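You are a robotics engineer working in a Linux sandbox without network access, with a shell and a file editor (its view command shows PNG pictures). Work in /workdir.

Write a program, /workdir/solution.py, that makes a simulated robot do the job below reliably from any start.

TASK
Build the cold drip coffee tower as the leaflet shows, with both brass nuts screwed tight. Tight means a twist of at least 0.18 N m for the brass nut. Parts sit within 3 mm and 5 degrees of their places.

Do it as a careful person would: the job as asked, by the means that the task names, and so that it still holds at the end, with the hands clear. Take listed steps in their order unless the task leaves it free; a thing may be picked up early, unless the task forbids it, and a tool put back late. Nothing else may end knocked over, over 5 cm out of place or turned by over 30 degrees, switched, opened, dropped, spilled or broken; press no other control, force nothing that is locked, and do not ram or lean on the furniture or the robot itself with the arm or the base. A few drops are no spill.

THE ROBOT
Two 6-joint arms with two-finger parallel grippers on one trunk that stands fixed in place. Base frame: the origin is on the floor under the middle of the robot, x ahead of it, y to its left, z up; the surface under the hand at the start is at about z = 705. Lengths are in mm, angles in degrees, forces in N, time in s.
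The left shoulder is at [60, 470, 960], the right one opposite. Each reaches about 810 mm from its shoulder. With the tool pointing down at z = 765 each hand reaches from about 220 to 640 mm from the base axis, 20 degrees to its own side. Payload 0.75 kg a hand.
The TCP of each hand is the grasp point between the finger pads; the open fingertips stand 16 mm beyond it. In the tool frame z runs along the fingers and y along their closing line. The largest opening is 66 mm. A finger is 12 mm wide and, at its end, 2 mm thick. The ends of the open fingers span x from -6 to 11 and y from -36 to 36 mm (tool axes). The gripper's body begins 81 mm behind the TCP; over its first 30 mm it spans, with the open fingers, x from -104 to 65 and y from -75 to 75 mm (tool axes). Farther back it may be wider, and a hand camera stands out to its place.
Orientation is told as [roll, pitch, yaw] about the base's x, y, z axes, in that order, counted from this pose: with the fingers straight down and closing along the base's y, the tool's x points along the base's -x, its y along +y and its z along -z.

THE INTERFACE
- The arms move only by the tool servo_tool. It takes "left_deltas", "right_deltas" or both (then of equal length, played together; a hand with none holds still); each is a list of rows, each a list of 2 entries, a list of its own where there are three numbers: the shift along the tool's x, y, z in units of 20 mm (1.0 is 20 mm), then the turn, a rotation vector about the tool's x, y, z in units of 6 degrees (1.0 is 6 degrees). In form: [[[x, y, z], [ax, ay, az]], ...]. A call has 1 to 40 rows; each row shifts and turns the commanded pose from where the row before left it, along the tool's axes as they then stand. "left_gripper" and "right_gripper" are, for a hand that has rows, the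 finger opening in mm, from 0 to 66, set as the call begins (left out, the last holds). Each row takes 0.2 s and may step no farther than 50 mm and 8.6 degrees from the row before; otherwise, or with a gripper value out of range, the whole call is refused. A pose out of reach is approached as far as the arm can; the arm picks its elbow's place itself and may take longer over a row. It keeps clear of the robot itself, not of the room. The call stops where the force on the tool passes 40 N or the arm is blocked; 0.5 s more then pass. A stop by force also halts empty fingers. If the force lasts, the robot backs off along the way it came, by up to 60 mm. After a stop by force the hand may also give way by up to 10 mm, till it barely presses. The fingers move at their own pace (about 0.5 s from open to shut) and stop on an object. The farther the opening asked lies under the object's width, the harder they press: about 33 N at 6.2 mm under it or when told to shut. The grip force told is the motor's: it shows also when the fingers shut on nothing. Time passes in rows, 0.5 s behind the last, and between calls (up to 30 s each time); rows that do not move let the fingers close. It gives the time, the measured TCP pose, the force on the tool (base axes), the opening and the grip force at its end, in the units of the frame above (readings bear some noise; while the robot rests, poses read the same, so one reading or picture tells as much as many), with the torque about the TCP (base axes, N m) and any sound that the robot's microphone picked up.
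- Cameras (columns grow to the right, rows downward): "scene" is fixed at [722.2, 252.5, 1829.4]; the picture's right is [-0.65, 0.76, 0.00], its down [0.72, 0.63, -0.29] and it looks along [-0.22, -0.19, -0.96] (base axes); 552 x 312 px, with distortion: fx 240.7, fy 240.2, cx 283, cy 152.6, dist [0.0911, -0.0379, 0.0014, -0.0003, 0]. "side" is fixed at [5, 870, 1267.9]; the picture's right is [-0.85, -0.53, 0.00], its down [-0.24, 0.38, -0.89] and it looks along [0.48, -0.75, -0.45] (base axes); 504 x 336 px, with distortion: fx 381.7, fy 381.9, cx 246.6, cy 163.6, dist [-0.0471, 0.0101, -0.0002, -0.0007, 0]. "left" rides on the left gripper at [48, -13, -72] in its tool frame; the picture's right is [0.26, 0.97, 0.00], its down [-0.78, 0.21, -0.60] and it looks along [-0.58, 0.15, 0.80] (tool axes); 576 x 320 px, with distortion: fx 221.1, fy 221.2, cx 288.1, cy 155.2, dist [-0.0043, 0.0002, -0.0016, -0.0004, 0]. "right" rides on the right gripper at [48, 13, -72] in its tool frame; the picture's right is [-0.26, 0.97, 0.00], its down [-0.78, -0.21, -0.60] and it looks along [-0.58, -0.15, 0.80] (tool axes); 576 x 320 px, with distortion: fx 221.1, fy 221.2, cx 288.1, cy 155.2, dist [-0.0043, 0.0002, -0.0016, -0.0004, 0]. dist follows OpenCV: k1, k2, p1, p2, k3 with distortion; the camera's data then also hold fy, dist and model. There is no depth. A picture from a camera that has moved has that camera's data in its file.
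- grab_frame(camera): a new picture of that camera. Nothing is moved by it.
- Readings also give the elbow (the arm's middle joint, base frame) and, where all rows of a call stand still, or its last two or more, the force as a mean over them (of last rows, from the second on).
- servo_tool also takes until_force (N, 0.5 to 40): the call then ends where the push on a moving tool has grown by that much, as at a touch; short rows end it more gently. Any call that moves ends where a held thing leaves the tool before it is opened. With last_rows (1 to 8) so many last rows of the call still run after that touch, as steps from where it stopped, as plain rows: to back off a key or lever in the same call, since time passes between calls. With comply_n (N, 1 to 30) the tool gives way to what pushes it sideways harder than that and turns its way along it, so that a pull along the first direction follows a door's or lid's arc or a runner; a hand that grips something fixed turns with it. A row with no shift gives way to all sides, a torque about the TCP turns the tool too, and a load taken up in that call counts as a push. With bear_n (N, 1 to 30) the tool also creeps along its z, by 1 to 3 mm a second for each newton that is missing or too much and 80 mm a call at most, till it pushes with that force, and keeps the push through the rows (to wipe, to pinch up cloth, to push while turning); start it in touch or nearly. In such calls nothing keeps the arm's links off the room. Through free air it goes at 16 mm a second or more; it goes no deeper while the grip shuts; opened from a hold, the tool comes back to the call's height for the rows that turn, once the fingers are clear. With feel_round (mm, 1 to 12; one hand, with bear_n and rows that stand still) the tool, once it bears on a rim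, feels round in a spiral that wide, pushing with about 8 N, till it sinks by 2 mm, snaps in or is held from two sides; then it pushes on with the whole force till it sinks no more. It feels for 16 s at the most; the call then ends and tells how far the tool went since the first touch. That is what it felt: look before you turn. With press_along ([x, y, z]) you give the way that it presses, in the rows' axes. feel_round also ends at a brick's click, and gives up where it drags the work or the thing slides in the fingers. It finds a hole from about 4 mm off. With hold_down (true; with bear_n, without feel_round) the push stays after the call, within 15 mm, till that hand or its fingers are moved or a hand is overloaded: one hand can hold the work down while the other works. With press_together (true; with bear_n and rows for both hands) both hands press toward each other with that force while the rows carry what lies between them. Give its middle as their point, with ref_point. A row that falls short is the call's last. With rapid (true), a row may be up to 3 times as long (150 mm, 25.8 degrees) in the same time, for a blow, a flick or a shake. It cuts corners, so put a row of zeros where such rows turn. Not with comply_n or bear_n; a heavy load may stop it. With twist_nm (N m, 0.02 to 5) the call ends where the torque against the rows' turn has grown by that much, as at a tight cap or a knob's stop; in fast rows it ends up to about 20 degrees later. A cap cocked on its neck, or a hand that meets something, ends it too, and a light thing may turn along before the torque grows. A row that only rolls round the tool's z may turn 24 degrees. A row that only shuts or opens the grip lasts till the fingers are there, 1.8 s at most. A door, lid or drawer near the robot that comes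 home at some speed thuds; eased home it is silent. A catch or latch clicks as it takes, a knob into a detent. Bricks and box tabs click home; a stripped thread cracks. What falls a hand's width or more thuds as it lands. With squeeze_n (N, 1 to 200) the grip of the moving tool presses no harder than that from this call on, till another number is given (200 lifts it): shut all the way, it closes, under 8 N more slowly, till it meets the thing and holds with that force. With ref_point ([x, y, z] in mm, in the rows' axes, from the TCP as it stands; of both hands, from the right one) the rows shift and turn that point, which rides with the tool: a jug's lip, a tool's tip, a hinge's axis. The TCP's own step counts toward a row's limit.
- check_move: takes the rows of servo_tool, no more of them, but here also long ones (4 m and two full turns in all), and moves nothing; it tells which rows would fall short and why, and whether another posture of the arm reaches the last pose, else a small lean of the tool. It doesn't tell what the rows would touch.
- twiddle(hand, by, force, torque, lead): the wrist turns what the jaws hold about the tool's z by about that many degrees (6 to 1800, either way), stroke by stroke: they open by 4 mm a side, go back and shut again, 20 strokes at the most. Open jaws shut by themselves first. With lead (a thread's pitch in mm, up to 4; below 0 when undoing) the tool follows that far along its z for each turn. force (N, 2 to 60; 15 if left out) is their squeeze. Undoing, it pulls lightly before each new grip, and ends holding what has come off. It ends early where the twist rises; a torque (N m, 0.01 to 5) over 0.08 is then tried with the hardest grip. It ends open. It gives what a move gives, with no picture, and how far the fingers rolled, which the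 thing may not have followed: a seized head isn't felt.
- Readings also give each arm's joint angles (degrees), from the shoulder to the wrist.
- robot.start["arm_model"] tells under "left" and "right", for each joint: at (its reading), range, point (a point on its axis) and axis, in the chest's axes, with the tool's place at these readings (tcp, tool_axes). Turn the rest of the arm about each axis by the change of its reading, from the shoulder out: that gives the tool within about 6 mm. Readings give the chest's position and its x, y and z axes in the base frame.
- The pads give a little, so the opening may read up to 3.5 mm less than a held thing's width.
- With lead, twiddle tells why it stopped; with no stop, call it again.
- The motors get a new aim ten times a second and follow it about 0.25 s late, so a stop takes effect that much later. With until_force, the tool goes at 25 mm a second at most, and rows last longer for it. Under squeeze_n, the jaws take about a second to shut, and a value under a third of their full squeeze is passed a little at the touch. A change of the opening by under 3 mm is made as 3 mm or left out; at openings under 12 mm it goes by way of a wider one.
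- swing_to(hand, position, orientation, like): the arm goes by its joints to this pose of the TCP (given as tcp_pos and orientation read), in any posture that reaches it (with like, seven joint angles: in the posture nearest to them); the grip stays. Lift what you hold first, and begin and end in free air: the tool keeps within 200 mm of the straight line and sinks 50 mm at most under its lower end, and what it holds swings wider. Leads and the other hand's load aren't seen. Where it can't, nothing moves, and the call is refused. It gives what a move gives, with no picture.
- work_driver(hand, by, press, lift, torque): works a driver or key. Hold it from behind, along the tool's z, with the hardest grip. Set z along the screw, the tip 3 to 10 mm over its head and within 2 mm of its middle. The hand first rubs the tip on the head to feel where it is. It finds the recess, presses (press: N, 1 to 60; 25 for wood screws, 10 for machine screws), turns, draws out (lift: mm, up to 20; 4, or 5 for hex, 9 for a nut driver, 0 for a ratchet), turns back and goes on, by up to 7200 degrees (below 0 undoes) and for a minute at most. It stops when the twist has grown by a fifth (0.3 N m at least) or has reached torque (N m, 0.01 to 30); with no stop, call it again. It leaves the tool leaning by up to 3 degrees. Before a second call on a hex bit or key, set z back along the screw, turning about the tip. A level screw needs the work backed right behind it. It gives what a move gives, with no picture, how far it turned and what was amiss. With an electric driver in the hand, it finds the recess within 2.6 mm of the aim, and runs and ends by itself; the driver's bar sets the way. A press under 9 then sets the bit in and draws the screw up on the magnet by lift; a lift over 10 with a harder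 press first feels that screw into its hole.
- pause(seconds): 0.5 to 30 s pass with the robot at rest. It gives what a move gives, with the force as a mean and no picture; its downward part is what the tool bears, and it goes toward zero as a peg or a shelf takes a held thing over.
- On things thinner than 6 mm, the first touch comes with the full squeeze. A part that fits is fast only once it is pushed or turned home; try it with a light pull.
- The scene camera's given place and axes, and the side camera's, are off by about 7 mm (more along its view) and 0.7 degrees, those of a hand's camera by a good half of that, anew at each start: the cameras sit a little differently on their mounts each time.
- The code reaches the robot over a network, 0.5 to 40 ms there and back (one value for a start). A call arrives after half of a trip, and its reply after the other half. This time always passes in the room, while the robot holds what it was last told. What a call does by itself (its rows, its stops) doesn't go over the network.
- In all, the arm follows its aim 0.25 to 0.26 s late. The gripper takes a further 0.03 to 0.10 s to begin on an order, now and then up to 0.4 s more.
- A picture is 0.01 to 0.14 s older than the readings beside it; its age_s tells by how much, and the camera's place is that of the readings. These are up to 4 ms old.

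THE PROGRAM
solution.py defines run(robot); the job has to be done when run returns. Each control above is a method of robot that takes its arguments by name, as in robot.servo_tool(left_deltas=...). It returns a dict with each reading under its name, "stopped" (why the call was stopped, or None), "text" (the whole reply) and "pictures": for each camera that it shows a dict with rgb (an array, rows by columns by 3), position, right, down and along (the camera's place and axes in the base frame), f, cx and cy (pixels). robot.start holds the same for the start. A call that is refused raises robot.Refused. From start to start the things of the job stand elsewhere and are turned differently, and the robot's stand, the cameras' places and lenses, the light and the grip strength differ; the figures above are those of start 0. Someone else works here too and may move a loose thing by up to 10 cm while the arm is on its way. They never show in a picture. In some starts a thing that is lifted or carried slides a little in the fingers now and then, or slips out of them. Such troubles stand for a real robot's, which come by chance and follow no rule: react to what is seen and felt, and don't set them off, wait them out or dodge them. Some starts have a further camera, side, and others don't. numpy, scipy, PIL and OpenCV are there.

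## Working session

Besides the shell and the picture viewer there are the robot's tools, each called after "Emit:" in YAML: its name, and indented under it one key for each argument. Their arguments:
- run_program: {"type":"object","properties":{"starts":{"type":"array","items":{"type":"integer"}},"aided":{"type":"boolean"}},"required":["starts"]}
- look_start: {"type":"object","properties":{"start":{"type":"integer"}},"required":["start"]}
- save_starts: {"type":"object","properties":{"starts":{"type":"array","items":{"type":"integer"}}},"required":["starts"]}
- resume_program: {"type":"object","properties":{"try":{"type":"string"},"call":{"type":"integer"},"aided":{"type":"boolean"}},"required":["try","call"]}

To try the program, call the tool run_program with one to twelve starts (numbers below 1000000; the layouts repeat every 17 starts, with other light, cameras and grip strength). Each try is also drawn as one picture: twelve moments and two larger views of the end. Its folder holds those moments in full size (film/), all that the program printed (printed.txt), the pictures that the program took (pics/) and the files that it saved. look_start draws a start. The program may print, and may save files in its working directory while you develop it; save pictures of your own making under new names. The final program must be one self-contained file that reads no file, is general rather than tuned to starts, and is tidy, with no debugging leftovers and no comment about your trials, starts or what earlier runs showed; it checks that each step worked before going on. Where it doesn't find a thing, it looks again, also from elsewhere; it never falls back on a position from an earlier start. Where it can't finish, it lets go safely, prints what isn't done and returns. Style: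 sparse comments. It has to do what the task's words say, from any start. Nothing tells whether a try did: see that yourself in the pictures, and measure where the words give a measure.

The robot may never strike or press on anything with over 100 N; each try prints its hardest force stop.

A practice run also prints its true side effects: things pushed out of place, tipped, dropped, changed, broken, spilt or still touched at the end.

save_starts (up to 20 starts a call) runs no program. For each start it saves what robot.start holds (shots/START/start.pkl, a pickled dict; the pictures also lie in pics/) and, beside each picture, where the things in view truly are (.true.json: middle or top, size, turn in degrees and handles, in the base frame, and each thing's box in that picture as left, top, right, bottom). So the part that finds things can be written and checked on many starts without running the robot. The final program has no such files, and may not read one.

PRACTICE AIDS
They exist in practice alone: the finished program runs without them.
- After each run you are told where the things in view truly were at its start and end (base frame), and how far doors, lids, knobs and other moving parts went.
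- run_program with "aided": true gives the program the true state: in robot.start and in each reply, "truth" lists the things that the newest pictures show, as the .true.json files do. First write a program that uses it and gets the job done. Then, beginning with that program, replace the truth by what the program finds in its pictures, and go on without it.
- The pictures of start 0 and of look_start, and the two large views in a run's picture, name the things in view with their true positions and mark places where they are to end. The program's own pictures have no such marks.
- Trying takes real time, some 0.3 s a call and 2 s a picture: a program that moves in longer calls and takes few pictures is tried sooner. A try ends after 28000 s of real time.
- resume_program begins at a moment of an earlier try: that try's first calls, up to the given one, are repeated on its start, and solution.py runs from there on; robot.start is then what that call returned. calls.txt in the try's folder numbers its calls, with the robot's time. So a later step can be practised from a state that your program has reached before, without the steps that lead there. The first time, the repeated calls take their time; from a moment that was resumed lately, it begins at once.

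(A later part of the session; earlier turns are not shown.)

```bash
cd /workdir && cat src/m_tower.py
```

```text
# ---------------------------------------------------------------- building the tower

Slot = collections.namedtuple("Slot", "kind x z gates")

# Where each part's foot sits on the base, and the openings (receiver, height on it) that it has to pass.
RODS = [("base", 223)]
STACK = [Slot("jar", 0, 21, [("base", 25)]),
         Slot("strainer", 0, 76, [("jar", 62)]),
         Slot("shelf", 0, 105, RODS),
         Slot("cup", 0, 99, [("shelf", 10)]),
         Slot("filter", 0, 118.5, [("cup", 64)]),
         Slot("spreader", 0, 157, [("filter", 66), ("cup", 64)]),
         Slot("sleeve", ROD, 115, RODS),
         Slot("sleeve", -ROD, 115, RODS),
         Slot("shelf", 0, 199, RODS),
         Slot("nut", ROD, 216, RODS),
         Slot("nut", -ROD, 216, RODS),
         Slot("tank", 0, 195, [("shelf", 10)]),
         Slot("valve", 0, 190, [("tank", 17)]),
         Slot("lid", 0, 263.3, [("valve", 100), ("tank", 74)])]
NUT_SEAT, STROKE = 209.0, rad(300)
# A nut is tight once it has borne the first of these twists in one stroke, the second in two, and so on.
TWISTS = 0.25, 0.22, 0.2, 0.18


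class Builder(Hands):
    """Stacks the parts on the base."""

    def __init__(self, robot):
        super().__init__(robot)
        self.tower, self.slots, self.watcher = [], [], None
        self.goal, self.laid, self.setbacks, self.twists = None, None, 0, []

    def receiver(self, gate):
        return [b for b in self.tower if b.kind == gate[0]][-1]

    def mouth(self, slot, k, like=None):
        """The part's pose when its foot is level with a gate, turned as nearly like the given pose as fits."""
        R, gate = self.tower[0].T[:3, :3], slot.gates[k]
        if like is not None and slot.kind == "shelf":
            R = R @ rz(np.pi * (like[:3, 0] @ R[:, 0] < 0))
        elif like is not None:
            R = turn_onto(like[:3, 2], R[:, 2]) @ like[:3, :3]
        return pose(apply(self.receiver(gate).T, (slot.x, 0, gate[1])), R)

    def seat(self, slot, like=None):
        T = self.mouth(slot, -1, like)
        return T @ pose((0, 0, slot.z - (inverse(self.tower[0].T) @ T)[2, 3]))

    def above(self, slot, like=None):
        receiver, height = self.receiver(slot.gates[0]), slot.gates[0][1]
        rim = 0 if receiver.kind == "base" else receiver.shape.height - height
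        return shifted(self.mouth(slot, 0, like), (rim + 22) * EZ)

    def stations(self, slot):
        low, high = self.seat(slot), self.above(slot)
        return [shifted(low, (high - low)[:3, 3] * k) for k in np.linspace(0, 1, 2 + int((high - low)[2, 3] / 50))]

    def level(self):
        """Stands the tower's model upright on the table again and draws its parts toward their seats."""
        base = self.tower[0]
        level = pose(base.middle, turn_onto(base.T[:3, 2], EZ)) @ pose(-base.middle) @ base.T
        level[2, 3] = TABLE
        for part, slot in zip(self.tower[1:], self.slots):
            T = inverse(base.T) @ part.T
            R = rz(np.pi * (T[0, 0] < 0)) if part.kind == "shelf" else levelled(T)[:3, :3]
            part.T = level @ nudged(T, 0.4 * difference(pose((slot.x, 0, slot.z), R), T))
        base.T = level

    def measure(self, arm, part, loose, reach=14):
        """Fits tower and part to new pictures, in the arm's own frame; tells whether both were found."""
        own = arm.look()
        views, tower, others = [own], self.tower, self.things
        on_base = inverse(tower[0].T) @ part.T
        self.level()
        part.T = arm.T @ arm.hold if arm.held is part else tower[0].T @ on_base
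        if self.watcher is not None:
            side = self.watcher.look()
            side.hidden = hand_solids(arm)
            fit([freedom(tower, (3, 3, 1.5), (0.3, 0.3, 1))], [side], others, 10, [side])
            seen_from = inverse(tower[0].T) @ side.T
            views.append(side)
        fit([freedom(tower, (2, 2, 1.5), (0.4, 0.4, 0.6))], [own], others, 14, [own])
        if self.watcher is not None:
            side.T = tower[0].T @ seen_from
        if arm.held is not part:
            part.T = tower[0].T @ on_base
        fit([loose(part)], views, others, reach, views)
        play = [freedom([b], (0.7, 0.7, 0.2), (0.4, 0.4, 0.4 * (b.kind == "shelf"))) for b in tower[1:]]
        fit([freedom(tower, (1.5, 1.5, 1), (0.3, 0.3, 0.4)), loose(part)] + play, views, others, 4, [own])
        found = sum(b.score * b.seen for b in tower) / (sum(b.seen for b in tower) + 1)
        found = found > 0.45 and part.score > 0.35
        if found and arm.held is part:
            arm.hold = inverse(arm.T) @ part.T
        say("    measured", round(sum(b.score * b.seen for b in tower) / (sum(b.seen for b in tower) + 1), 2), round(part.score, 2), part.seen, np.sqrt(np.diag(part.spread))[:3])  # DEV
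        keep(views, tower + [part], others)  # DEV
        return found

    def gauge(self, arm):
        """Measures how the held part lies to the tower, also after it has slid in the fingers."""
        axes, pinch = arm.T[:3, :3], apply(arm.T, PINCH)
        for wide in (1, 2.5):
            play = (2.5 * wide, 1.2, 2.5 * wide), (1.5, 4 * wide, 1.2 * wide)
            if self.measure(arm, arm.held, lambda part: freedom([part], *play, axes, pinch), int(14 * wide)):
                return
        raise Trouble(f"the {arm.held.kind} or the tower is not to be seen")

    def thread(self, arm, slot, k):
        """Lowers the held part through a gate."""
        part = arm.held
        depth = min(7.0, (self.mouth(slot, k) - self.seat(slot))[2, 3] + 2)
        lever = ROD if part.kind == "shelf" else min(part.shape.tubes[0, 1], 12)

        def goal(height):
            return shifted(self.mouth(slot, k, arm.T @ arm.hold), height * EZ) @ inverse(arm.hold)

        def miss():
            self.gauge(arm)
            x = difference(part.T, self.mouth(slot, k, part.T))
            say("    off gate", x[:3], deg(x[3:]))  # DEV
            return x

        for attempt in range(8):
            for again in range(4 if k == 0 else 1):
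                if k == 0:
                    arm.sink(goal(6))
                else:
                    arm.line(goal(3), 6)
                x = miss()
                if norm(x[:2]) + ROD * abs(x[5]) < 0.8 + 0.25 * again and norm(x[3:5]) < rad(1.5 + 0.5 * again):
                    break
            arm.advance(-(x[2] + depth) * EZ)
            for radii in ((2, 3), (3, 4.5), ()):
                x = miss()
                if x[2] + lever * norm(x[3:5]) < -2.2:
                    return
                if radii:
                    say("    stir", radii)  # DEV
                    arm.stir(goal(-depth), radii)
            arm.line(shifted(arm.T, 7 * EZ), 5)
        raise Trouble(f"the {part.kind} does not go in")

    def lower(self, arm, slot):
        """Brings the held part down to its seat, or as near as the fingertips let it."""
        part, before = arm.held, np.inf
        for attempt in range(7):
            x = difference(part.T, self.seat(slot, part.T))
            say("    off seat", x[:3], deg(x[3:]))  # DEV
            if x[2] < 1.5 or x[2] < 4.5 and before < 7 and x[2] > before - 0.8:
                return
            T, before = shifted(self.seat(slot, part.T), -0.8 * attempt * EZ) @ inverse(arm.hold), x[2]
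            if attempt > 3:
                arm.stir(T, (2, 3))
            elif x[2] > 12:
                arm.line(T, 6)
            else:
                arm.advance(-(x[2] + 0.5) * EZ)
            self.gauge(arm)
        raise Trouble(f"the {part.kind} does not come down to its seat")

    def bring(self, arm, slot):
        """Carries the held part over its slot and has the other hand watch."""
        part = arm.held
        self.travel(arm, arm.reach(self.above(slot, self.goal) @ inverse(arm.hold)))
        part.T = arm.T @ arm.hold
        postures = [arm.q, arm.reach(self.seat(slot, part.T) @ inverse(arm.hold))]
        r = 6 if part.kind == "shelf" else part.shape.tubes[:, 1].max() + 2
        ring = [r * rz(a)[:, 0] + [x, 0, 0] for a in np.arange(6) * 1.05 for x in ((-ROD, ROD) if r == 6 else (0,))]
        points = np.vstack([apply(shifted(T, z * EZ), ring) for T, z in (
            (self.above(slot), 4), (self.above(slot), -20), (self.above(slot), -40), (self.seat(slot), 12),
            (self.above(slot), 0.5 * part.shape.height))])
        self.watcher = self.post(arm, points, postures, 200.0 if slot.kind == "shelf" else 160.0)
        self.gauge(arm)

    def dismiss(self):
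        if self.watcher is not None:
            self.park(self.watcher)
        self.watcher = None

    def over_slot(self, part, slot):
        """How far a part at its slot has to rise to be free of the tower."""
        x = difference(self.above(slot), part.T)
        return max(x[2], 0) if norm(x[:2]) < 30 else 0

    def fetch(self, slot):
        """Picks up a part for the slot, after setting it down in a handier pose if need be; gives the arm."""
        goals = self.stations(slot)
        for _ in range(4):
            loose = [b for b in self.things if b.kind == slot.kind and b not in self.tower]
            plan = max((self.planner(b, styles(b.kind)[0])(goals) for b in loose), key=lambda p: p.merit)
            say(f"  {slot.kind} plan", plan.merit, plan.arm and plan.arm.name, plan.part.middle, deg(plan.part.tilt), plan.arm and plan.grasp[:3, 3], plan.arm and deg(angle(plan.grasp[:3, 2], -EZ)))  # DEV
            detour = self.rearrangement(plan.part, goals) if plan.merit < len(self.tried) else None
            if detour is None and plan.merit < 0:
                break
            say("  detour", detour and (detour.merit, detour.arm.name, detour.goal[:3, 3], detour.goal[:3, 2], deg(angle(detour.grasp[:3, 2], -EZ)))) if detour else 0  # DEV
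            self.goal = None if detour else plan.goal
            self.pick(detour or plan, max(45, self.over_slot(plan.part, slot)))
            self.setbacks = 0
            if detour is None:
                return plan.arm
            self.set_down(detour.arm, detour.goal)
            self.tried = []
            self.regain()
        raise Trouble(f"no grasp takes the {slot.kind} to the tower")

    def seated(self, part, slot):
        x = difference(part.T, self.seat(slot, part.T))
        say("    placed", x[:3], deg(x[3:]))  # DEV
        return norm(x[:2]) < 4.5 and -10 < x[2] < 3 and norm(x[3:]) < rad(5)

    def lay(self, slot):
        """Puts a part on its seat, lets it go and looks whether it has stayed there."""
        arm = next((arm for arm in self.arms if arm.held is not None), None) or self.fetch(slot)
        part = arm.held
        self.bring(arm, slot)
        for k in range(len(slot.gates)):
            self.thread(arm, slot, k)
        self.lower(arm, slot)
        self.release(arm)
        self.lost.append(part)
        for up in (22, 10):
            arm.line(shifted(arm.T, up * EZ), 8, rest=2)
            part.T = self.seat(slot, part.T)
            if self.measure(arm, part, lambda b: freedom([b], (1.8, 1.8, 2.5), (2.5, 2.5, 0.5))) and self.seated(part, slot):
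                self.laid = self.lost.pop()
                arm.line(shifted(arm.T, 25 * EZ))
                return
        raise Trouble(f"the {part.kind} does not sit right")

    def install(self, slot):
        if self.laid is None:
            self.lay(slot)
            self.dismiss()
        if slot.kind == "nut":
            self.screw(self.laid)
            slot = slot._replace(z=NUT_SEAT)
        self.tower.append(self.laid)
        self.slots.append(slot)
        self.laid, self.tried, self.twists = None, [], []
        self.level()

    # ------------------------------------------------------------ getting over troubles

    def resight(self):
        """Finds the tower again, wherever near it has been pushed."""
        base, parts = self.tower[0], self.tower + [self.laid] * (self.laid is not None)
        views = self.look_at(base.middle + 0.5 * max(b.middle[2] - TABLE for b in parts) * EZ)
        others = [b for b in self.obstacles(*parts) if b in self.things]
        on_base, start, trials = [inverse(base.T) @ b.T for b in parts], base.T, []

        def put(T):
            for body, local in zip(parts, on_base):
                body.T = T @ local

        for turn in rad(np.arange(-30, 31, 3)):
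            put(start @ spin(turn))
            merit, offset = sweep(parts, views, others, lattice(114, 3))
            trials.append((merit, shifted(base.T, offset)))
        put(max(trials, key=lambda t: t[0])[1])
        score = fit([freedom(parts, (4, 4, 1), (0.2, 0.2, 2))], views, others, 12)
        say("  resight", score, difference(base.T, start)[:3], deg(difference(base.T, start)[5]), [round(b.score, 2) for b in parts])  # DEV
        keep(views, parts, others)  # DEV
        if score < 0.4:
            put(start)
            raise Trouble("the tower is not to be seen")
        self.level()

    @property
    def slot(self):
        return STACK[min(len(self.slots), len(STACK) - 1)]

    def back_off(self, arm):
        """Takes a hand away from whatever it touches; notes a part that has left it."""
        arm.anchor()
        part = arm.held
        if part is not None:
            arm.send([], 4)
            part.T = arm.T @ arm.hold
            if abs(arm.opening + 1.2 - arm.style.width) > 5:
                say("  lost from the hand", part.kind, arm.opening, part.middle)  # DEV
                arm.held = None
                self.lost.append(part)
            else:
                arm.line(shifted(arm.T, self.over_slot(part, self.slot) * EZ), 8)
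        if arm.held is None and abs(arm.ik(arm.hand_pose(*PARK)) - arm.q).max() > rad(5):
            arm.grip(min(OPEN, arm.opening + 22 if part is None else arm.style.opening))
            away = shifted(arm.T @ pose((0, 0, -25)), 15 * EZ)
            if arm.ik(away) is not None:
                arm.line(away)

    def regain(self):
        """Finds the parts that are not where they were known to be, also on the tower."""
        while self.lost:
            part, slot, floors = self.lost[-1], self.slot, []
            if norm((part.T - self.tower[0].T)[:2, 3]) < 200:
                tops = [s.z + SHAPES[s.kind].height for s in self.slots if s.kind == "shelf" or s is self.slots[-1]]
                gates = [self.mouth(slot, k)[2, 3] - TABLE for k in range(len(slot.gates))]
                for z in [slot.z, 25] + tops + gates:
                    if all(abs(TABLE + z - 3 - floor) > 7 for floor in floors):
                        floors.append(TABLE + z - 3)
            self.find_again(part, floors)
            self.lost = [b for b in self.lost if b is not part]
            if self.seated(part, slot):
                self.laid = part

    def recover(self):
        """Frees the hands after a step has failed and looks how things stand; a hold that fails again is given up."""
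        self.watcher, self.setbacks = None, self.setbacks + 1
        at_tower = any(norm((arm.T - self.tower[0].T)[:2, 3]) < 160 for arm in self.arms)
        for arm in self.arms:
            self.back_off(arm)
        if at_tower:
            self.resight()
        for arm in self.arms:
            if arm.held is not None and (self.setbacks > 2 or self.goal is None):
                self.put_aside(arm)
        self.regain()

    def persist(self, step, *args):
        for attempt in range(9):
            try:
                if attempt:
                    self.recover()
                return step(*args)
            except MISHAPS as trouble:
                reason = trouble
                troubled(self, trouble)  # DEV
        raise reason

    def build(self):
        self.survey()
        self.take_stock(["board", "board", "base"] + [slot.kind for slot in STACK])
        self.tower = [b for b in self.things if b.kind == "base"]
        self.level()
        checkpoint(self, "stock")  # DEV
        self.persist(self.draw_near)
        checkpoint(self, "near")  # DEV
        self.go_on()

    def go_on(self):
        for slot in STACK[len(self.slots):]:
            self.persist(self.install, slot)
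            checkpoint(self, str(len(self.slots)))  # DEV
        for arm in self.arms:
            self.park(arm)

    def give_up(self):
        """Puts back what a hand holds and takes both hands away."""
        for arm in self.arms:
            with contextlib.suppress(*MISHAPS):
                self.back_off(arm)
                if arm.held is not None:
                    self.put_aside(arm)
        for arm in self.arms:
            with contextlib.suppress(*MISHAPS):
                self.park(arm)

    # ------------------------------------------------------------ screwing the nuts

    def around(self, arm, nut, up=0.0):
        """The upright tool on the nut's axis, wound back for a stroke."""
        T = pose(nut.T[:3, 3] + (19 + up) * EZ, ry(np.pi))
        return T @ spin(-STROKE / 2 - arm.reach(T)[5])

    def way_left(self, arm, nut):
        """Looks how high the nut still stands over the shelf."""
        if not self.measure(arm, nut, lambda nut: freedom([nut], (0.5, 0.5, 1.2), (0.5, 0.5, 0))):
            if self.setbacks > 1:
                self.laid, self.lost = None, [nut]
            raise Trouble("the nut is not to be seen on its rod")
        return (inverse(self.tower[0].T) @ nut.T)[2, 3] - NUT_SEAT

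    def tighten(self, arm, idle, step):
        """Turns the gripped nut till it stalls in the pads or the stroke ends; gives the most twist that it bore."""
        twists, turned, width = [], 0.0, arm.opening
        while twists or turned < STROKE - rad(45):
            if not twists:
                start = arm.T
            turn = rad(10) if twists else step
            twist, turned = arm.roll(turn, 2) - idle, turned + turn
            say("      twist", deg(turned), twist, arm.opening, (arm.T - start)[:2, 3])  # DEV
            if twists or twist > 0.09:
                twists.append(twist)
                slipping = abs(arm.opening - width) > 1 or norm((arm.T - start)[:2, 3]) > 2.5
                if slipping or twist > 0.33 or twists[0] + 0.1 * len(twists) > 0.47:
                    break
        return max(twists, default=0.0)

    def screw(self, nut):
        """Runs a nut that sits on its rod down to the shelf and tightens it."""
        arm = min(self.arms, key=lambda arm: norm(arm.shoulder - nut.middle))
        self.park(self.other(arm))
        arm.grip(44, 4)
        self.travel(arm, arm.reach(self.around(arm, nut, 25)))
        idle = []
        for stroke in range(18):
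            left = self.way_left(arm, nut)
            off = difference(arm.T, self.around(arm, nut))[:3]
            say("    stroke", stroke, left, off)  # DEV
            if norm(off[:2]) > 2.5 or abs(off[2]) > 4:
                arm.sink(self.around(arm, nut), 0.8)
                arm.relax()
            else:
                arm.send([shifted(arm.aim, -off * [0.6, 0.6, 0.8])])
            arm.grip(0, 6, squeeze_n=200)
            if abs(arm.opening - 28) > 2.5:
                raise Trouble("the fingers missed the nut")
            if left > 3.5 and stroke < 4:
                idle.append(arm.roll(STROKE, 2))
            else:
                step = 10 if max(self.twists, default=0) > 0.15 else 20 if left < 2.2 else 30
                self.twists.append(self.tighten(arm, np.median(idle or [0.13]), rad(step)))
            arm.grip(44, 2)
            if any(twist > enough for twist, enough in zip(sorted(self.twists, reverse=True), TWISTS)):
                arm.line(shifted(arm.T, 20 * EZ))
                left = self.way_left(arm, nut)
                say("    tight at", left, np.array(self.twists))  # DEV
                if left > 2.5:
                    self.twists = []
                    raise Trouble("the nut jams above the shelf")
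                return
            arm.roll(-STROKE / 2 - arm.q[5], 1)
        raise Trouble("the nut does not get tight")

    # ------------------------------------------------------------ drawing the base near

    def rod_grasp(self, arm, poses):
        """The best hold on the arm's own rod with the base at all these poses, and its ease."""
        base = self.tower[0]
        x = ROD * arm.side * np.sign(base.T[1, 0])
        grasps = [pose((x, 0, 0), base.T[:3, :3].T) @ grasp(height, rad(heading) * -arm.side, rad(lean))
                  for height in (48, 65, 85) for heading in range(-30, 91, 15) for lean in (50, 58, 66)]
        least = np.full(len(grasps), 14.0)
        for T, back in [(T, np.eye(4)) for T in poses] + [(poses[0], pose((0, 0, -50))), (poses[-1], pose((0, 0, -35)))]:
            tools = [T @ G @ back for G in grasps]
            least = np.minimum(least, ease(self, arm, tools, 40, self.obstacles(base), Body("base", T)))
            hand = hand_balls(40, arm.side)
            across = [(apply(inverse(T) @ tool, hand[:, :3])[:, 0] * np.sign(x) - hand[:, 3]).min() for tool in tools]
            least = np.minimum(least, np.array(across) - 5)
        least -= np.array([0.03 * G[2, 3] + abs(G[0, 2]) - 2 for G in grasps])
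        return grasps[least.argmax()], least.max()

    def site(self):
        """Where on the table both hands reach the tower best."""
        base = self.tower[0]
        boards = [b for b in self.things if b.kind == "board"]
        nearest = np.mean([b.middle[0] for b in boards]) - 135 if boards else base.middle[0] - 150
        balls, bodies = base.shape.balls(), self.obstacles(base)
        balls = balls[balls[:, 2] < 23] + [0, 0, 0.1, 0]
        goals = [pose((x, y, TABLE), base.T[:3, :3]) for x in max(nearest, 345) + np.arange(0, 100, 10)
                 for y in base.T[1, 3] + np.arange(-80, 81, 10)]
        for T in sorted(goals, key=lambda T: T[0, 3] + 0.9 * abs(T[1, 3] + 15) + 0.1 * abs((T - base.T)[1, 3])):
            steps = [shifted(base.T, (T - base.T)[:3, 3] * k) for k in np.linspace(0, 1, 8)]
            room = [min(b.shape.distance(apply(inverse(b.T) @ S, balls[:, :3])).min() for b in bodies) - 6 for S in steps]
            if min(room) > min(room[0] - 1, 10):
                return T
        return base.T

    def sight_base(self, arms):
        base, views = self.tower[0], [arm.look() for arm in arms]
        for view, arm in zip(views, arms):
            view.hidden = hand_solids(self.other(arm))
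        before = base.T
        score = fit([freedom(self.tower, (5, 5, 1), (0.2, 0.2, 2))], views, self.things, 16)
        say("    base", score, difference(base.T, before)[:3], deg(difference(base.T, before)[3:]))  # DEV
        keep(views, self.tower, self.things)  # DEV
        self.level()
        return score > 0.35

    def draw_near(self):
        """Slides the base by its rods to where both hands reach it."""
        base, goal = self.tower[0], self.site()
        say("  site", goal[:3, 3], "from", base.T[:3, 3])  # DEV
        if norm((goal - base.T)[:3, 3]) < 15:
            return
        path = [shifted(base.T, (goal - base.T)[:3, 3] * k) for k in np.linspace(0, 1, 4)]
        holds = [self.rod_grasp(arm, path) for arm in self.arms]
        say("  rods", [(round(m, 1), G[:3, 3], G[:3, 2]) for G, m in holds])  # DEV
        if min(merit for _, merit in holds) < 0:
            raise Trouble("the base's rods are out of reach")
        for arm, (G, _) in zip(self.arms, holds):
            arm.grip(40, 4)
            self.travel(arm, arm.reach(base.T @ G @ pose((0, 0, -50))))
        if not self.sight_base(self.arms):
            raise Trouble("the base is not where it was")
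        for arm, (G, _) in zip(self.arms, holds):
            arm.glide(base.T @ G)
            arm.grip(0, 7, squeeze_n=15)
            say("    opening", arm.opening)  # DEV
        if all(abs(arm.opening - 13) < 3 for arm in self.arms):
            way = (goal - base.T)[:3, 3]
            shares = np.linspace(0, 1, int(norm(way) / 7) + 2)
            starts = [arm.T for arm in self.arms]
            rows = {arm.name + "_deltas": arm.rows(arm.aims_through([shifted(T, way * k) for k in shares]))
                    for arm, T in zip(self.arms, starts)}
            longest = max(map(len, rows.values())) + 1
            reply = self.arms[0].call("servo_tool", **{k: r + [STILL] * (longest - len(r)) for k, r in rows.items()})
            if reply["stopped"]:
                for arm in self.arms:
                    arm.anchor()
            base.T = shifted(base.T, np.mean([(arm.T - T)[:3, 3] for arm, T in zip(self.arms, starts)], 0) * [1, 1, 0])
            say("    dragged", reply["stopped"], base.T[:3, 3])  # DEV
        for arm in self.arms:
            arm.relax()
        for arm in self.arms:
            arm.grip(40)
            arm.line(arm.T @ pose((0, 0, -35)), rest=2)
        found = self.sight_base(self.arms)
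        for arm in self.arms:
            self.park(arm)
        if not found or norm((goal - base.T)[:3, 3]) > 15:
            raise Trouble("the base did not come along")
```

```bash
cd /workdir && cat src/a_geom.py src/b_shapes.py src/c_view.py
```

```text
"""Builds the cold drip coffee tower with two arms, guided by the hand cameras."""
import collections
import contextlib
import copy
import functools
import itertools

import cv2
import numpy as np
from scipy.ndimage import distance_transform_edt, map_coordinates
from scipy.sparse.csgraph import dijkstra
from scipy.spatial import ConvexHull
from scipy.spatial.distance import cdist

cv2.setNumThreads(1)

TABLE = 705.0
EX, EY, EZ = np.eye(3)
rad, deg, norm = np.radians, np.degrees, np.linalg.norm


class Trouble(Exception):
    """A step did not work."""


MISHAPS = (Trouble, ValueError, cv2.error)


# ---------------------------------------------------------------- geometry

def unit(v):
    return v / np.maximum(norm(v, axis=-1, keepdims=True), 1e-12)


def rot(vector):
    return cv2.Rodrigues(np.asarray(vector, float))[0]


def rotvec(R):
    v = np.array([R[2, 1] - R[1, 2], R[0, 2] - R[2, 0], R[1, 0] - R[0, 1]]) / 2
    sine, cosine = norm(v), (np.trace(R) - 1) / 2
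    if cosine < -0.99:
        return cv2.Rodrigues(np.ascontiguousarray(R))[0].ravel()
    return v * np.arctan2(sine, cosine) / max(sine, 1e-12)


def rx(a):
    c, s = np.cos(a), np.sin(a)
    return np.array([[1, 0, 0], [0, c, -s], [0, s, c]])


def ry(a):
    c, s = np.cos(a), np.sin(a)
    return np.array([[c, 0, s], [0, 1, 0], [-s, 0, c]])


def rz(a):
    c, s = np.cos(a), np.sin(a)
    return np.array([[c, -s, 0], [s, c, 0], [0, 0, 1]])


def squared_up(R):
    u, _, v = np.linalg.svd(np.asarray(R, float))
    return u @ v


def pose(p=(0, 0, 0), R=np.eye(3)):
    T = np.eye(4)
    T[:3, :3], T[:3, 3] = R, p
    return T


def inverse(T):
    return pose(-T[:3, :3].T @ T[:3, 3], T[:3, :3].T)


def apply(T, points):
    return np.asarray(points, float) @ T[:3, :3].T + T[:3, 3]


def shifted(T, step):
    return pose(T[:3, 3] + step, T[:3, :3])


def nudged(T, x):
    """T shifted by x[:3] and turned about its own origin by x[3:], both in the outer axes."""
    return pose(T[:3, 3] + x[:3], rot(x[3:]) @ T[:3, :3])


def difference(A, B):
    """The nudge that takes B to A."""
    return np.r_[A[:3, 3] - B[:3, 3], rotvec(A[:3, :3] @ B[:3, :3].T)]


def angle(a, b):
    return np.arccos(np.clip(unit(a) @ unit(b), -1, 1))


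def turn_onto(a, b):
    axis = np.cross(a, b)
    if norm(axis) < 1e-9:
        axis = np.cross(a, EX if abs(a[0]) < 0.9 else EY)
    return rot(unit(axis) * angle(a, b))


def spin(a):
    return pose(R=rz(a))


def levelled(T):
    """The pose stood upright about its origin."""
    return pose(T[:3, 3], turn_onto(T[:3, 2], EZ) @ T[:3, :3])


def wrap(a):
    return (a + np.pi) % (2 * np.pi) - np.pi


def cross_matrices(v):
    o = np.zeros(len(v))
    return np.stack([o, -v[:, 2], v[:, 1], v[:, 2], o, -v[:, 0], -v[:, 1], v[:, 0], o], 1).reshape(-1, 3, 3)


def camera_pose(picture):
    return pose(picture["position"], squared_up(np.array([picture[k] for k in ("right", "down", "along")]).T))


# ---------------------------------------------------------------- kinematics

class Chain:
    """One arm's kinematics. Angles are radians, signed alike for both arms."""

    JOINTS = [0, 1, 3, 4, 5, 6]

    def __init__(self, start, name):
        model = start["arm_model"][name]
        chest = np.round(start["chest position"])
        points = np.array(model["point"])[self.JOINTS] + chest
        flip = np.sign(model["axis"][0][2])
        self.signs = np.array([flip, 1, 1, flip, 1, flip])
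        self.limits = rad(np.array(model["range"])[self.JOINTS])
        at = rad(np.array(model["at"])[self.JOINTS]) * self.signs
        tool = pose(model["tcp"] + chest, squared_up(np.array(model["tool_axes"]).T))
        self.told_stand = self.stand = pose(points[1])
        upper = (rz(at[0]) @ ry(at[1])).T @ (points[2] - points[1])
        self.upper, self.bend = norm(upper), np.arctan2(upper[0], upper[2])
        self.fore = norm(points[4] - points[2])
        self.hand = norm(tool[:3, 3] - points[4])
        self.told_mount = inverse(tool) @ camera_pose(start["pictures"][name])
        self.mount = self.told_mount.copy()
        self.offsets = np.zeros(6)

    @property
    def shoulder(self):
        return self.stand[:3, 3]

    def links(self, q):
        """Tool pose, joint axes and a point on each axis."""
        waist = self.stand[:3, :3] @ rz(q[0])
        elbow = self.shoulder + self.upper * waist @ ry(q[1] + self.bend)[:, 2]
        fore = waist @ ry(q[1] + q[2])
        wrist = elbow + self.fore * fore[:, 2]
        rolled = fore @ rz(q[3])
        R = rolled @ ry(q[4]) @ rz(q[5])
        axes = np.array([waist[:, 2], waist[:, 1], waist[:, 1], fore[:, 2], rolled[:, 1], R[:, 2]])
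        points = np.array([self.shoulder, self.shoulder, elbow, wrist, wrist, wrist])
        return pose(wrist + self.hand * R[:, 2], R), axes, points

    def fk(self, q):
        return self.links(q)[0]

    def jacobian(self, q, point=None):
        T, axes, points = self.links(q)
        return np.r_[np.cross(axes, (T[:3, 3] if point is None else point) - points).T, axes.T]

    def ik(self, T, near=None):
        """The elbow-up posture for a tool pose, or None out of reach."""
        w = (T[:3, 3] - self.hand * T[:3, 2] - self.shoulder) @ self.stand[:3, :3]
        d = norm(w)
        if not abs(self.upper - self.fore) + 1 < d < self.upper + self.fore - 0.01:
            return None
        q0, slope = np.arctan2(w[1], w[0]), np.arctan2(np.hypot(w[0], w[1]), w[2])
        upper = slope - np.arccos((self.upper ** 2 + d * d - self.fore ** 2) / (2 * self.upper * d))
        fore = slope + np.arccos((self.fore ** 2 + d * d - self.upper ** 2) / (2 * self.fore * d))
        M = (self.stand[:3, :3] @ rz(q0) @ ry(fore)).T @ T[:3, :3]
        q = np.array([q0, upper - self.bend, fore - upper + self.bend, np.arctan2(M[1, 2], M[0, 2]),
                      np.arccos(np.clip(M[2, 2], -1, 1)), np.arctan2(M[2, 1], -M[2, 0])])
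        if near is not None and abs(wrap(q[3] - near[3])) > np.pi / 2:
            q[3:] = wrap(q[3] + np.pi), -q[4], wrap(q[5] + np.pi)
        return q

    def slack(self, q):
        """How far the posture stays from the joint limits, the stretched elbow and the straight wrist."""
        told = q - self.offsets
        return min((told - self.limits[:, 0]).min(), (self.limits[:, 1] - told).min(),
                   q[2] - self.bend - rad(14), q[4] - rad(14), rad(115) - abs(q[3]))

    def read(self, reply, name):
        o = rad(reply[name + "_orientation"])
        T = pose(reply[name + "_tcp_pos"], rz(o[2]) @ ry(o[1]) @ rx(o[0]) @ ry(np.pi))
        rough = rad(np.array(reply[name + "_joint angles"])[self.JOINTS]) * self.signs
        fine = self.ik(self.stand @ inverse(self.told_stand) @ T, rough)
        return fine if fine is not None and abs(fine - rough).max() < rad(0.3) else rough

    def camera(self, told):
        return self.fk(told + self.offsets) @ self.mount


# ---------------------------------------------------------------- shapes

class Shape:
    """A rigid thing of upright tubes (r_in, r_out, z0, z1[, x]) and plates (dx, dy, z0, z1, holes as (x, r))."""

    def __init__(self, tubes=(), plates=(), wires=(), rings=()):
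        self.tubes = np.array([(*t, 0)[:5] for t in tubes], float).reshape(-1, 5)
        self.plates = plates
        rings = list(rings) + [(r, z, t[4]) for t in self.tubes for r in t[:2] for z in t[2:4] if r > 0]
        lines = list(wires)
        for dx, dy, z0, z1, holes in plates:
            rings += [(r, z, x) for x, r in holes for z in (z0, z1)]
            corners = itertools.product((-dx, dx), (-dy, dy), (z0, z1))
            lines += [(a, b) for a, b in itertools.combinations(corners, 2) if np.count_nonzero(np.subtract(a, b)) == 1]
        self.rings = [ring for ring in rings if rings.count(ring) == 1]
        pieces = []
        for r, z, x in self.rings:
            a = np.linspace(0, 2 * np.pi, int(max(24, r * 5)), endpoint=False)
            out = np.c_[np.cos(a), np.sin(a), 0 * a]
            pieces.append(np.c_[r * out + [x, 0, z], np.cross(EZ, out) * r * a[1]])
        pieces += [self.line(a, b) for a, b in lines]
        self.fixed = np.vstack(pieces)
        self.corners = self.fixed[ConvexHull(self.fixed[:, :3], qhull_options="QJ").vertices, :3]
        low, high = self.fixed[:, :3].min(0), self.fixed[:, :3].max(0)
        self.middle, self.height = (low + high) / 2, high[2]
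        self.radius = norm(self.fixed[:, :3] - self.middle, axis=1).max()

    @staticmethod
    def line(a, b):
        n = int(norm(np.subtract(b, a)) / 1.2) + 1
        step = np.subtract(b, a) / n
        return np.c_[a + step * (np.arange(n)[:, None] + 0.5), np.tile(step, (n, 1))]

    def edges(self, eye):
        """Points on the edges and outlines seen from the eye, each with the step to its neighbour."""
        pieces = [self.fixed]
        for _, r, z0, z1, x in self.tubes:
            away = np.hypot(eye[0] - x, eye[1])
            if away > r * 1.02:
                for a in np.arctan2(eye[1], eye[0] - x) + np.array([1, -1]) * np.arccos(r / away):
                    u, v = x + r * np.cos(a), r * np.sin(a)
                    pieces.append(self.line((u, v, z0), (u, v, z1)))
        both = np.vstack(pieces)
        return both[:, :3], both[:, 3:]

    def blocks(self, points, eye, skin=0.25):
        """Which of the straight ways from the points to the eye pass through the thing."""
        d = eye - points
        d = np.where(abs(d) < 1e-6, 1e-6, d)
        hit = np.zeros(len(points), bool)
        for r0, r1, z0, z1, x in self.tubes:
            t = np.clip((np.array([[z0 + skin], [z1 - skin]]) - points[:, 2]) / d[:, 2], 0, 1)
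            p, a = points[:, :2] - [x, 0], (d[:, :2] ** 2).sum(1)
            b, c = (p * d[:, :2]).sum(1), (p * p).sum(1)
            nearest = np.clip(-b / a, t.min(0), t.max(0))
            hit |= ((t[0] != t[1]) & ((a * nearest + 2 * b) * nearest + c < (r1 - skin) ** 2)
                    & (((a * t + 2 * b) * t + c).max(0) > (r0 + skin) ** 2))
        for dx, dy, z0, z1, holes in self.plates:
            box = np.array([[[skin - dx, skin - dy, z0 + skin]], [[dx - skin, dy - skin, z1 - skin]]])
            t = (box - points) / d
            t = np.clip([t.min(0).max(1), t.max(0).min(1)], 0, 1)
            inside = t[0] < t[1]
            ends = points[:, :2] + t[:, :, None] * d[:, :2]
            for x, r in holes:
                inside &= norm(ends - [x, 0], axis=2).max(0) > r + skin
            hit |= inside
        return hit

    def distance(self, points):
        x, y, z = points.T
        least = np.full(len(points), np.inf)
        for r0, r1, z0, z1, at in self.tubes:
            r = np.hypot(x - at, y)
            least = np.minimum(least, outside(np.maximum(r - r1, r0 - r) if r0 else r - r1, np.maximum(z0 - z, z - z1)))
        for dx, dy, z0, z1, holes in self.plates:
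            flat = outside(abs(x) - dx, abs(y) - dy)
            for at, r in holes:
                flat = np.maximum(flat, r - np.hypot(x - at, y))
            least = np.minimum(least, outside(flat, np.maximum(z0 - z, z - z1)))
        return least

    def balls(self):
        """Balls (x, y, z, r) that roughly make up the outside."""
        balls = [filled(-dx, dx, -dy, dy, z0, z1, 6) for dx, dy, z0, z1, _ in self.plates]
        for _, r, z0, z1, x in self.tubes:
            small = min(r, 5, (z1 - z0) / 2 + 1)
            turns = np.linspace(0, 2 * np.pi, int((r - small) * 0.8) + 1, endpoint=False)
            balls.append([(x + (r - small) * np.cos(a), (r - small) * np.sin(a), z, small)
                          for z in spread(z0, z1, small, 2.5) for a in turns])
        return np.vstack(balls)


class Hull:
    """A convex shape that only hides things."""

    def __init__(self, corners, skin=1.5):
        self.planes = ConvexHull(corners).equations - [0, 0, 0, skin]
        self.middle = np.mean(corners, axis=0)
        self.radius = norm(corners - self.middle, axis=1).max() + 2 * skin

    def blocks(self, points, eye):
        rate = (eye - points) @ self.planes[:, :3].T + 1e-9
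        t = -(points @ self.planes[:, :3].T + self.planes[:, 3]) / rate
        return np.where(rate < 0, t, 0).max(1).clip(0) < np.where(rate > 0, t, 1).min(1).clip(max=1)


def outside(a, b):
    return np.hypot(np.maximum(a, 0), np.maximum(b, 0)) + np.minimum(np.maximum(a, b), 0)


def spread(a, b, r, pitch=1.3):
    if b - a <= 2 * r:
        return [(a + b) / 2]
    return np.linspace(a + 0.9 * r, b - 0.9 * r, int((b - a - 1.8 * r) / (pitch * r)) + 2)


def filled(x0, x1, y0, y1, z0, z1, r):
    return np.array(list(itertools.product(spread(x0, x1, r), spread(y0, y1, r), spread(z0, z1, r), [r])))


class Body:
    """A shape at a pose."""

    def __init__(self, kind, T, shape=None):
        self.kind, self.shape, self.T = kind, shape or SHAPES[kind], T
        self.score, self.seen = 0.0, 0

    @property
    def middle(self):
        return apply(self.T, self.shape.middle)

    @property
    def tilt(self):
        return angle(self.T[:3, 2], EZ)

    def blocks(self, points, eye):
        d = eye - points
        t = np.clip(((self.middle - points) * d).sum(1) / (d * d).sum(1), 0, 1)
        near = norm(points + t[:, None] * d - self.middle, axis=1) < self.shape.radius
        if near.any():
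            back = inverse(self.T)
            near[near] = self.shape.blocks(apply(back, points[near]), apply(back, eye))
        return near


ROD = 75.0
SHAPES = {
    "base": Shape([t + (x,) for x in (-ROD, ROD) for t in ((0, 7, 25, 105), (0, 4, 105, 223))],
                  [(100, 60, 0, 25, [])], rings=[(30, 25, 0)]),
    "jar": Shape([(0, 28.5, 0, 3), (26.3, 28.5, 3, 62)]),
    "strainer": Shape([(0, 24.7, 0, 2), (21.8, 24.7, 2, 7), (21.8, 29, 7, 17)]),
    "shelf": Shape(plates=[(95, 27, 0, 10, [(0, 17.5), (-ROD, 5.5), (ROD, 5.5)])]),
    "cup": Shape([(3, 16.3, 0, 16), (3, 27, 16, 19.5), (24.7, 27, 19.5, 64)]),
    "filter": Shape([(0, 23, 0, 3), (0, 4, 3, 66)]),
    "spreader": Shape([(4.8, 23.3, 0, 6), (4.8, 27, 6, 15)]),
    "sleeve": Shape([(4.8, 9, 0, 84)]),
    "nut": Shape([(4.2, 8.3, 0, 5), (4.2, 14, 5, 16)]),
    "tank": Shape([(4, 16.3, 0, 14), (4, 28.5, 14, 17), (26.2, 28.5, 17, 74)]),
    "valve": Shape([(0, 4, 0, 22), (0, 7, 22, 26), (0, 3.5, 26, 79.5), (0, 6.5, 79.5, 100)]),
    "lid": Shape([(7.4, 24.8, 0, 5.7), (7.4, 28.5, 5.7, 15)]),
    "board": Shape(plates=[(122.5, 170, 0, 9, [])]),
}
SOCKETS = {"sleeve": Shape([(0, 14, 0, 9)]), "valve": Shape([(0, 9, 0, 20)])}

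FINGER_EDGES = np.array([[(13.01, 11.32, -7.11), (8.99, 2.95, 12.47)], [(8.39, 0.16, 15.86), (0.16, 0.07, 15.56)],
                         [(-3.11, 0.46, 11.17), (-10.16, 2.38, -8.98)]])


def finger_pieces(opening):
    tip = [(x, y, 16) for x in (-1.5, 9) for y in (0, 2.5)]
    mid = [(x, y, -33) for x in (-19, 18) for y in (6, 22)]
    bump = [(x, y, z) for x, z in ((17, -33), (26, -42), (26, -52), (-24, -52), (-19, -33)) for y in (6, 26)]
    root = [(x, y, z) for x in (-24, 19) for y in (6, 26) for z in (-52, -81)]
    return [(np.array(p, float) + [0, opening / 2, 0]) * [1, side, 1] for side in (1, -1) for p in (tip + mid, bump, root)]


# ---------------------------------------------------------------- pictures and self-calibration

PLAY = rad([0.03, 0.03, 0.03, 0.06, 0.05, 0.12])
# How far an arm's joint zeros, camera mount and stand may be off.
ERRORS = np.r_[rad([0.8, 0.4, 0.4, 2.5, 2, 2]), 3, 3, 3.5, rad([0.3] * 3), 5, 3, 1, rad([0.25, 0.25, 0.01])]


class View:
    """An undistorted picture of a hand camera, with the fingers masked out."""

    def __init__(self, picture, chain, told, opening):
        self.K = np.array([[picture["f"], 0, picture["cx"]], [0, picture.get("fy", picture["f"]), picture["cy"]],
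                           [0, 0, 1]])
        rgb = np.ascontiguousarray(picture["rgb"], np.uint8)
        self.size = rgb.shape[1::-1]
        maps = cv2.initUndistortRectifyMap(self.K, np.array(picture.get("dist", np.zeros(5))), None, self.K,
                                           self.size, cv2.CV_32FC1)
        self.rgb = cv2.remap(rgb, *maps, cv2.INTER_CUBIC, borderMode=cv2.BORDER_REPLICATE)
        self.smooth = cv2.GaussianBlur(self.rgb.astype(np.float32), (0, 0), 0.5)
        self.grain = 3 + 1.2 * np.median(norm(self.smooth[::4, 2:] - self.smooth[::4, :-2], axis=2)) / 2
        self.chain, self.told, self.opening = chain, told, opening
        self.play, self.hidden, self.ridges = np.zeros(6), [], None
        self.locate()

    def locate(self):
        self.T = self.fitted = self.chain.camera(self.told + self.play)
        self.tool = self.T @ inverse(self.chain.mount)
        self.free = np.zeros(self.size[::-1], np.uint8)
        self.free[2:-2, 2:-2] = 1
        for corners in finger_pieces(self.opening):
            self.paint(self.free, apply(self.tool, corners), 0)
        self.free = cv2.erode(self.free, np.ones((7, 7), np.uint8))

    def paint(self, mask, corners, value):
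        """Fills the outline of a convex body."""
        c = apply(inverse(self.T), corners)
        front, back = c[c[:, 2] > 5], c[c[:, 2] <= 5]
        if len(front):
            cuts = [a + (b - a) * (a[2] - 5) / (a[2] - b[2]) for a in front for b in back]
            uv = np.vstack([front] + cuts) @ self.K.T
            hull = cv2.convexHull(np.clip(uv[:, :2] / uv[:, 2:], -2e4, 2e4).round().astype(np.int32))
            cv2.fillConvexPoly(mask, hull, value)

    def project(self, points, T=None):
        T = self.T if T is None else T
        c = (points - T[:3, 3]) @ T[:3, :3]
        depth = np.maximum(c[..., 2], 1e-3)
        return c[..., :2] / depth[..., None] * self.K[[0, 1], [0, 1]] + self.K[:2, 2], depth

    def rays(self, uv):
        return np.c_[uv, np.ones(len(uv))] @ np.linalg.inv(self.K).T @ self.T[:3, :3].T

    def sees(self, uv):
        u = np.clip(uv[..., 0] + 0.5, 0, self.size[0] - 1).astype(int)
        v = np.clip(uv[..., 1] + 0.5, 0, self.size[1] - 1).astype(int)
        return self.free[v, u] > 0

    def joint_map(self):
        return self.chain.jacobian(self.told + self.play + self.chain.offsets, self.T[:3, 3])


def table_features(view, step=1.3, half=420):
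    """SIFT features of the picture laid flat on the table: pixels, places and descriptors."""
    middle = view.T[:3, 3] + view.T[:3, 2] * 200
    axis = np.arange(-half, half, step)
    grid = np.stack([*np.meshgrid(middle[0] + axis, middle[1] + axis), np.full((len(axis),) * 2, TABLE)], -1)
    uv, depth = view.project(grid)
    usable = view.sees(uv) & (depth > 50) & (norm(grid - view.T[:3, 3], axis=-1) < 620) & (grid[..., 0] > 170)
    tint = cv2.remap(cv2.GaussianBlur(view.smooth, (0, 0), 2), uv.astype(np.float32), None, cv2.INTER_LINEAR)
    usable &= tint[..., 0] - tint[..., 2] > 0.07 * tint.sum(2)
    grey = cv2.GaussianBlur(view.rgb.astype(np.float32).sum(2), (0, 0), 0.5)
    flat = cv2.remap(np.log(grey + 60), uv.astype(np.float32), None, cv2.INTER_CUBIC, borderMode=cv2.BORDER_REPLICATE)
    flat = np.uint8(128 + 127 * np.tanh(7 * (flat - cv2.GaussianBlur(flat, (0, 0), 10))))
    sift = cv2.SIFT_create(1500, contrastThreshold=0.02, edgeThreshold=14, enable_precise_upscale=True)
    spots = {k.pt: k for k in sift.detect(flat, cv2.erode(usable.astype(np.uint8), np.ones((11, 11))))}
    for k in spots.values():
        k.angle = 0
    keys, words = sift.compute(flat, list(spots.values()))
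    if len(keys) < 10:
        return None
    places = np.array([k.pt for k in keys]) * step - half + middle[:2]
    pixels = view.project(np.c_[places, np.full(len(places), TABLE)])[0]
    return pixels, places, np.sqrt(words / (words.sum(1, keepdims=True) + 1e-6))


def table_matches(views):
    """Matched pixels for each pair of views, and which of them surely lie on the table, not the floor."""
    features = [table_features(v) for v in views]
    matches = []
    for (i, a), (j, b) in itertools.combinations([f for f in enumerate(features) if f[1]], 2):
        near = (abs(a[1][:, None, 0] - b[1][:, 0]) < 110) & (abs(a[1][:, None, 1] - b[1][:, 1]) < 110)
        gap = np.sqrt(np.maximum(2 - 2 * (a[2] @ b[2].T) * near, 0))
        best, two = gap.argmin(1), np.partition(gap, 1, axis=1)[:, :2]
        mine = np.flatnonzero((two[:, 0] < 0.85 * two[:, 1]) & (gap.argmin(0)[best] == np.arange(len(best))))
        here, there = a[1][mine], b[1][best[mine]]
        sure = (abs((here + there) / 2 - [540, -80]) < [180, 610]).all(1)
        agree = cv2.findHomography(here[sure], there[sure], cv2.RANSAC, 1.8)[1] if sure.sum() >= 10 else None
        sure[sure] = agree is not None and agree.sum() >= 9 and agree.ravel() > 0
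        if len(mine) >= 8:
            matches.append((i, j, a[0][mine], b[0][best[mine]], sure))
    return matches


def on_table(view, uv, height):
    """Where pixels meet the table, how that moves with the camera and the table, and its covariance."""
    d = view.rays(uv)
    reach = (height - view.T[2, 3]) / d[:, 2]
    along = (np.eye(3) - d[:, :, None] / d[:, 2, None, None] * EZ)[:, :2]
    slope = np.concatenate([along, -along @ cross_matrices(d * reach[:, None])], 2)
    blur = along @ view.T[:3, :2] * (0.5 * reach / view.K[0, 0])[:, None, None]
    return view.T[:2, 3] + d[:, :2] * reach[:, None], slope, d[:, :2] / d[:, 2:], blur @ blur.transpose(0, 2, 1)


def own_fingers(views):
    """The median of one camera's pictures, in which only its fingers stay sharp, and their edges."""
    view = copy.copy(views[0])
    view.smooth, view.free = np.median([v.smooth for v in views], axis=0), np.ones_like(view.free)
    edges = FINGER_EDGES + [0, view.opening / 2, 0]
    return view, Body("fingers", np.eye(4), Shape(wires=np.vstack([edges, edges * [1, -1, 1]])))


def finger_terms(view, fingers, reach):
    """The normal equations that the fingers' edges give for the camera's mount."""
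    mount = view.chain.mount
    points, uv, normal, slope = outline(fingers, view, mount, [])
    places, strengths = crossings(view, uv, normal, reach)
    J = np.c_[slope, np.cross(points - mount[:3, 3], slope)]
    w = 2 * strengths[:, 0] / (1 + (4 * places[:, 0] / reach) ** 2)
    return J.T * w @ J, J.T * w @ places[:, 0]


def calibrate(chains, views):
    """Finds the arms' errors from the table's grain; gives the matches per view."""
    matches = table_matches(views)
    fingers = [own_fingers([v for v in views if v.chain is chain]) for chain in chains]
    n, first = len(views), 18 * len(chains)
    sigma = np.r_[np.tile(ERRORS, len(chains)), np.tile(PLAY, n), 1.5]
    x = np.zeros(len(sigma))
    for turn in range(17):
        H, g, counts = np.zeros((6 * n + 1,) * 2), np.zeros(6 * n + 1), np.zeros(n, int)
        for i, j, a, b, sure in matches:
            if turn < 9 and not sure.any():
                continue
            A, B = on_table(views[i], a, TABLE + x[-1]), on_table(views[j], b, TABLE + x[-1])
            white = np.linalg.inv(np.linalg.cholesky(A[3] + B[3]))
            r = (white @ (A[0] - B[0])[:, :, None])[:, :, 0]
            J = white @ np.concatenate([A[1], -B[1], (A[2] - B[2])[:, :, None]], 2)
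            miss = norm(r, axis=1)
            w = np.repeat((sure | (turn >= 9)) * (1 + (miss / max(1.5, 120 * 0.6 ** turn)) ** 2) ** -2 / 4, 2)
            J, cols = J.reshape(-1, 13), np.r_[6 * i:6 * i + 6, 6 * j:6 * j + 6, 6 * n]
            H[np.ix_(cols, cols)] += J.T * w @ J
            g[cols] += J.T * w @ r.ravel()
            counts[[i, j]] += (miss < 2).sum()
        G = np.zeros((6 * n + 1, len(x)))
        G[-1, -1] = 1
        for i, view in enumerate(views):
            rows, k = slice(6 * i, 6 * i + 6), 18 * chains.index(view.chain)
            G[rows, k:k + 6] = G[rows, first + 6 * i:first + 6 * i + 6] = view.joint_map()
            G[rows, k + 6:k + 12] = np.kron(np.eye(2), view.tool[:3, :3])
            G[rows, k + 12:k + 18] = np.eye(6)
            G[6 * i:6 * i + 3, k + 15:k + 18] = cross_matrices((view.chain.shoulder - view.T[:3, 3])[None])[0]
        H, g = G.T @ H @ G + np.diag(sigma ** -2), G.T @ g + x / sigma ** 2
        for k, own in enumerate(fingers if turn > 9 else []):
            mount = slice(18 * k + 6, 18 * k + 12)
            terms = finger_terms(*own, max(3, 49 - 3.5 * turn))
            H[mount, mount] += terms[0]
            g[mount] += terms[1]
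        x -= np.linalg.solve(H, g)
        for chain, (zeros, mount, stand) in zip(chains, x[:first].reshape(-1, 3, 6).copy()):
            chain.offsets, chain.mount, chain.stand = zeros, nudged(chain.told_mount, mount), nudged(chain.told_stand, stand)
        for i, view in enumerate(views):
            view.play = x[first + 6 * i:first + 6 * i + 6].copy()
            view.locate()
    calibrate.info = (x, np.sqrt(np.diag(np.linalg.inv(H))))  # DEV
    return counts
```

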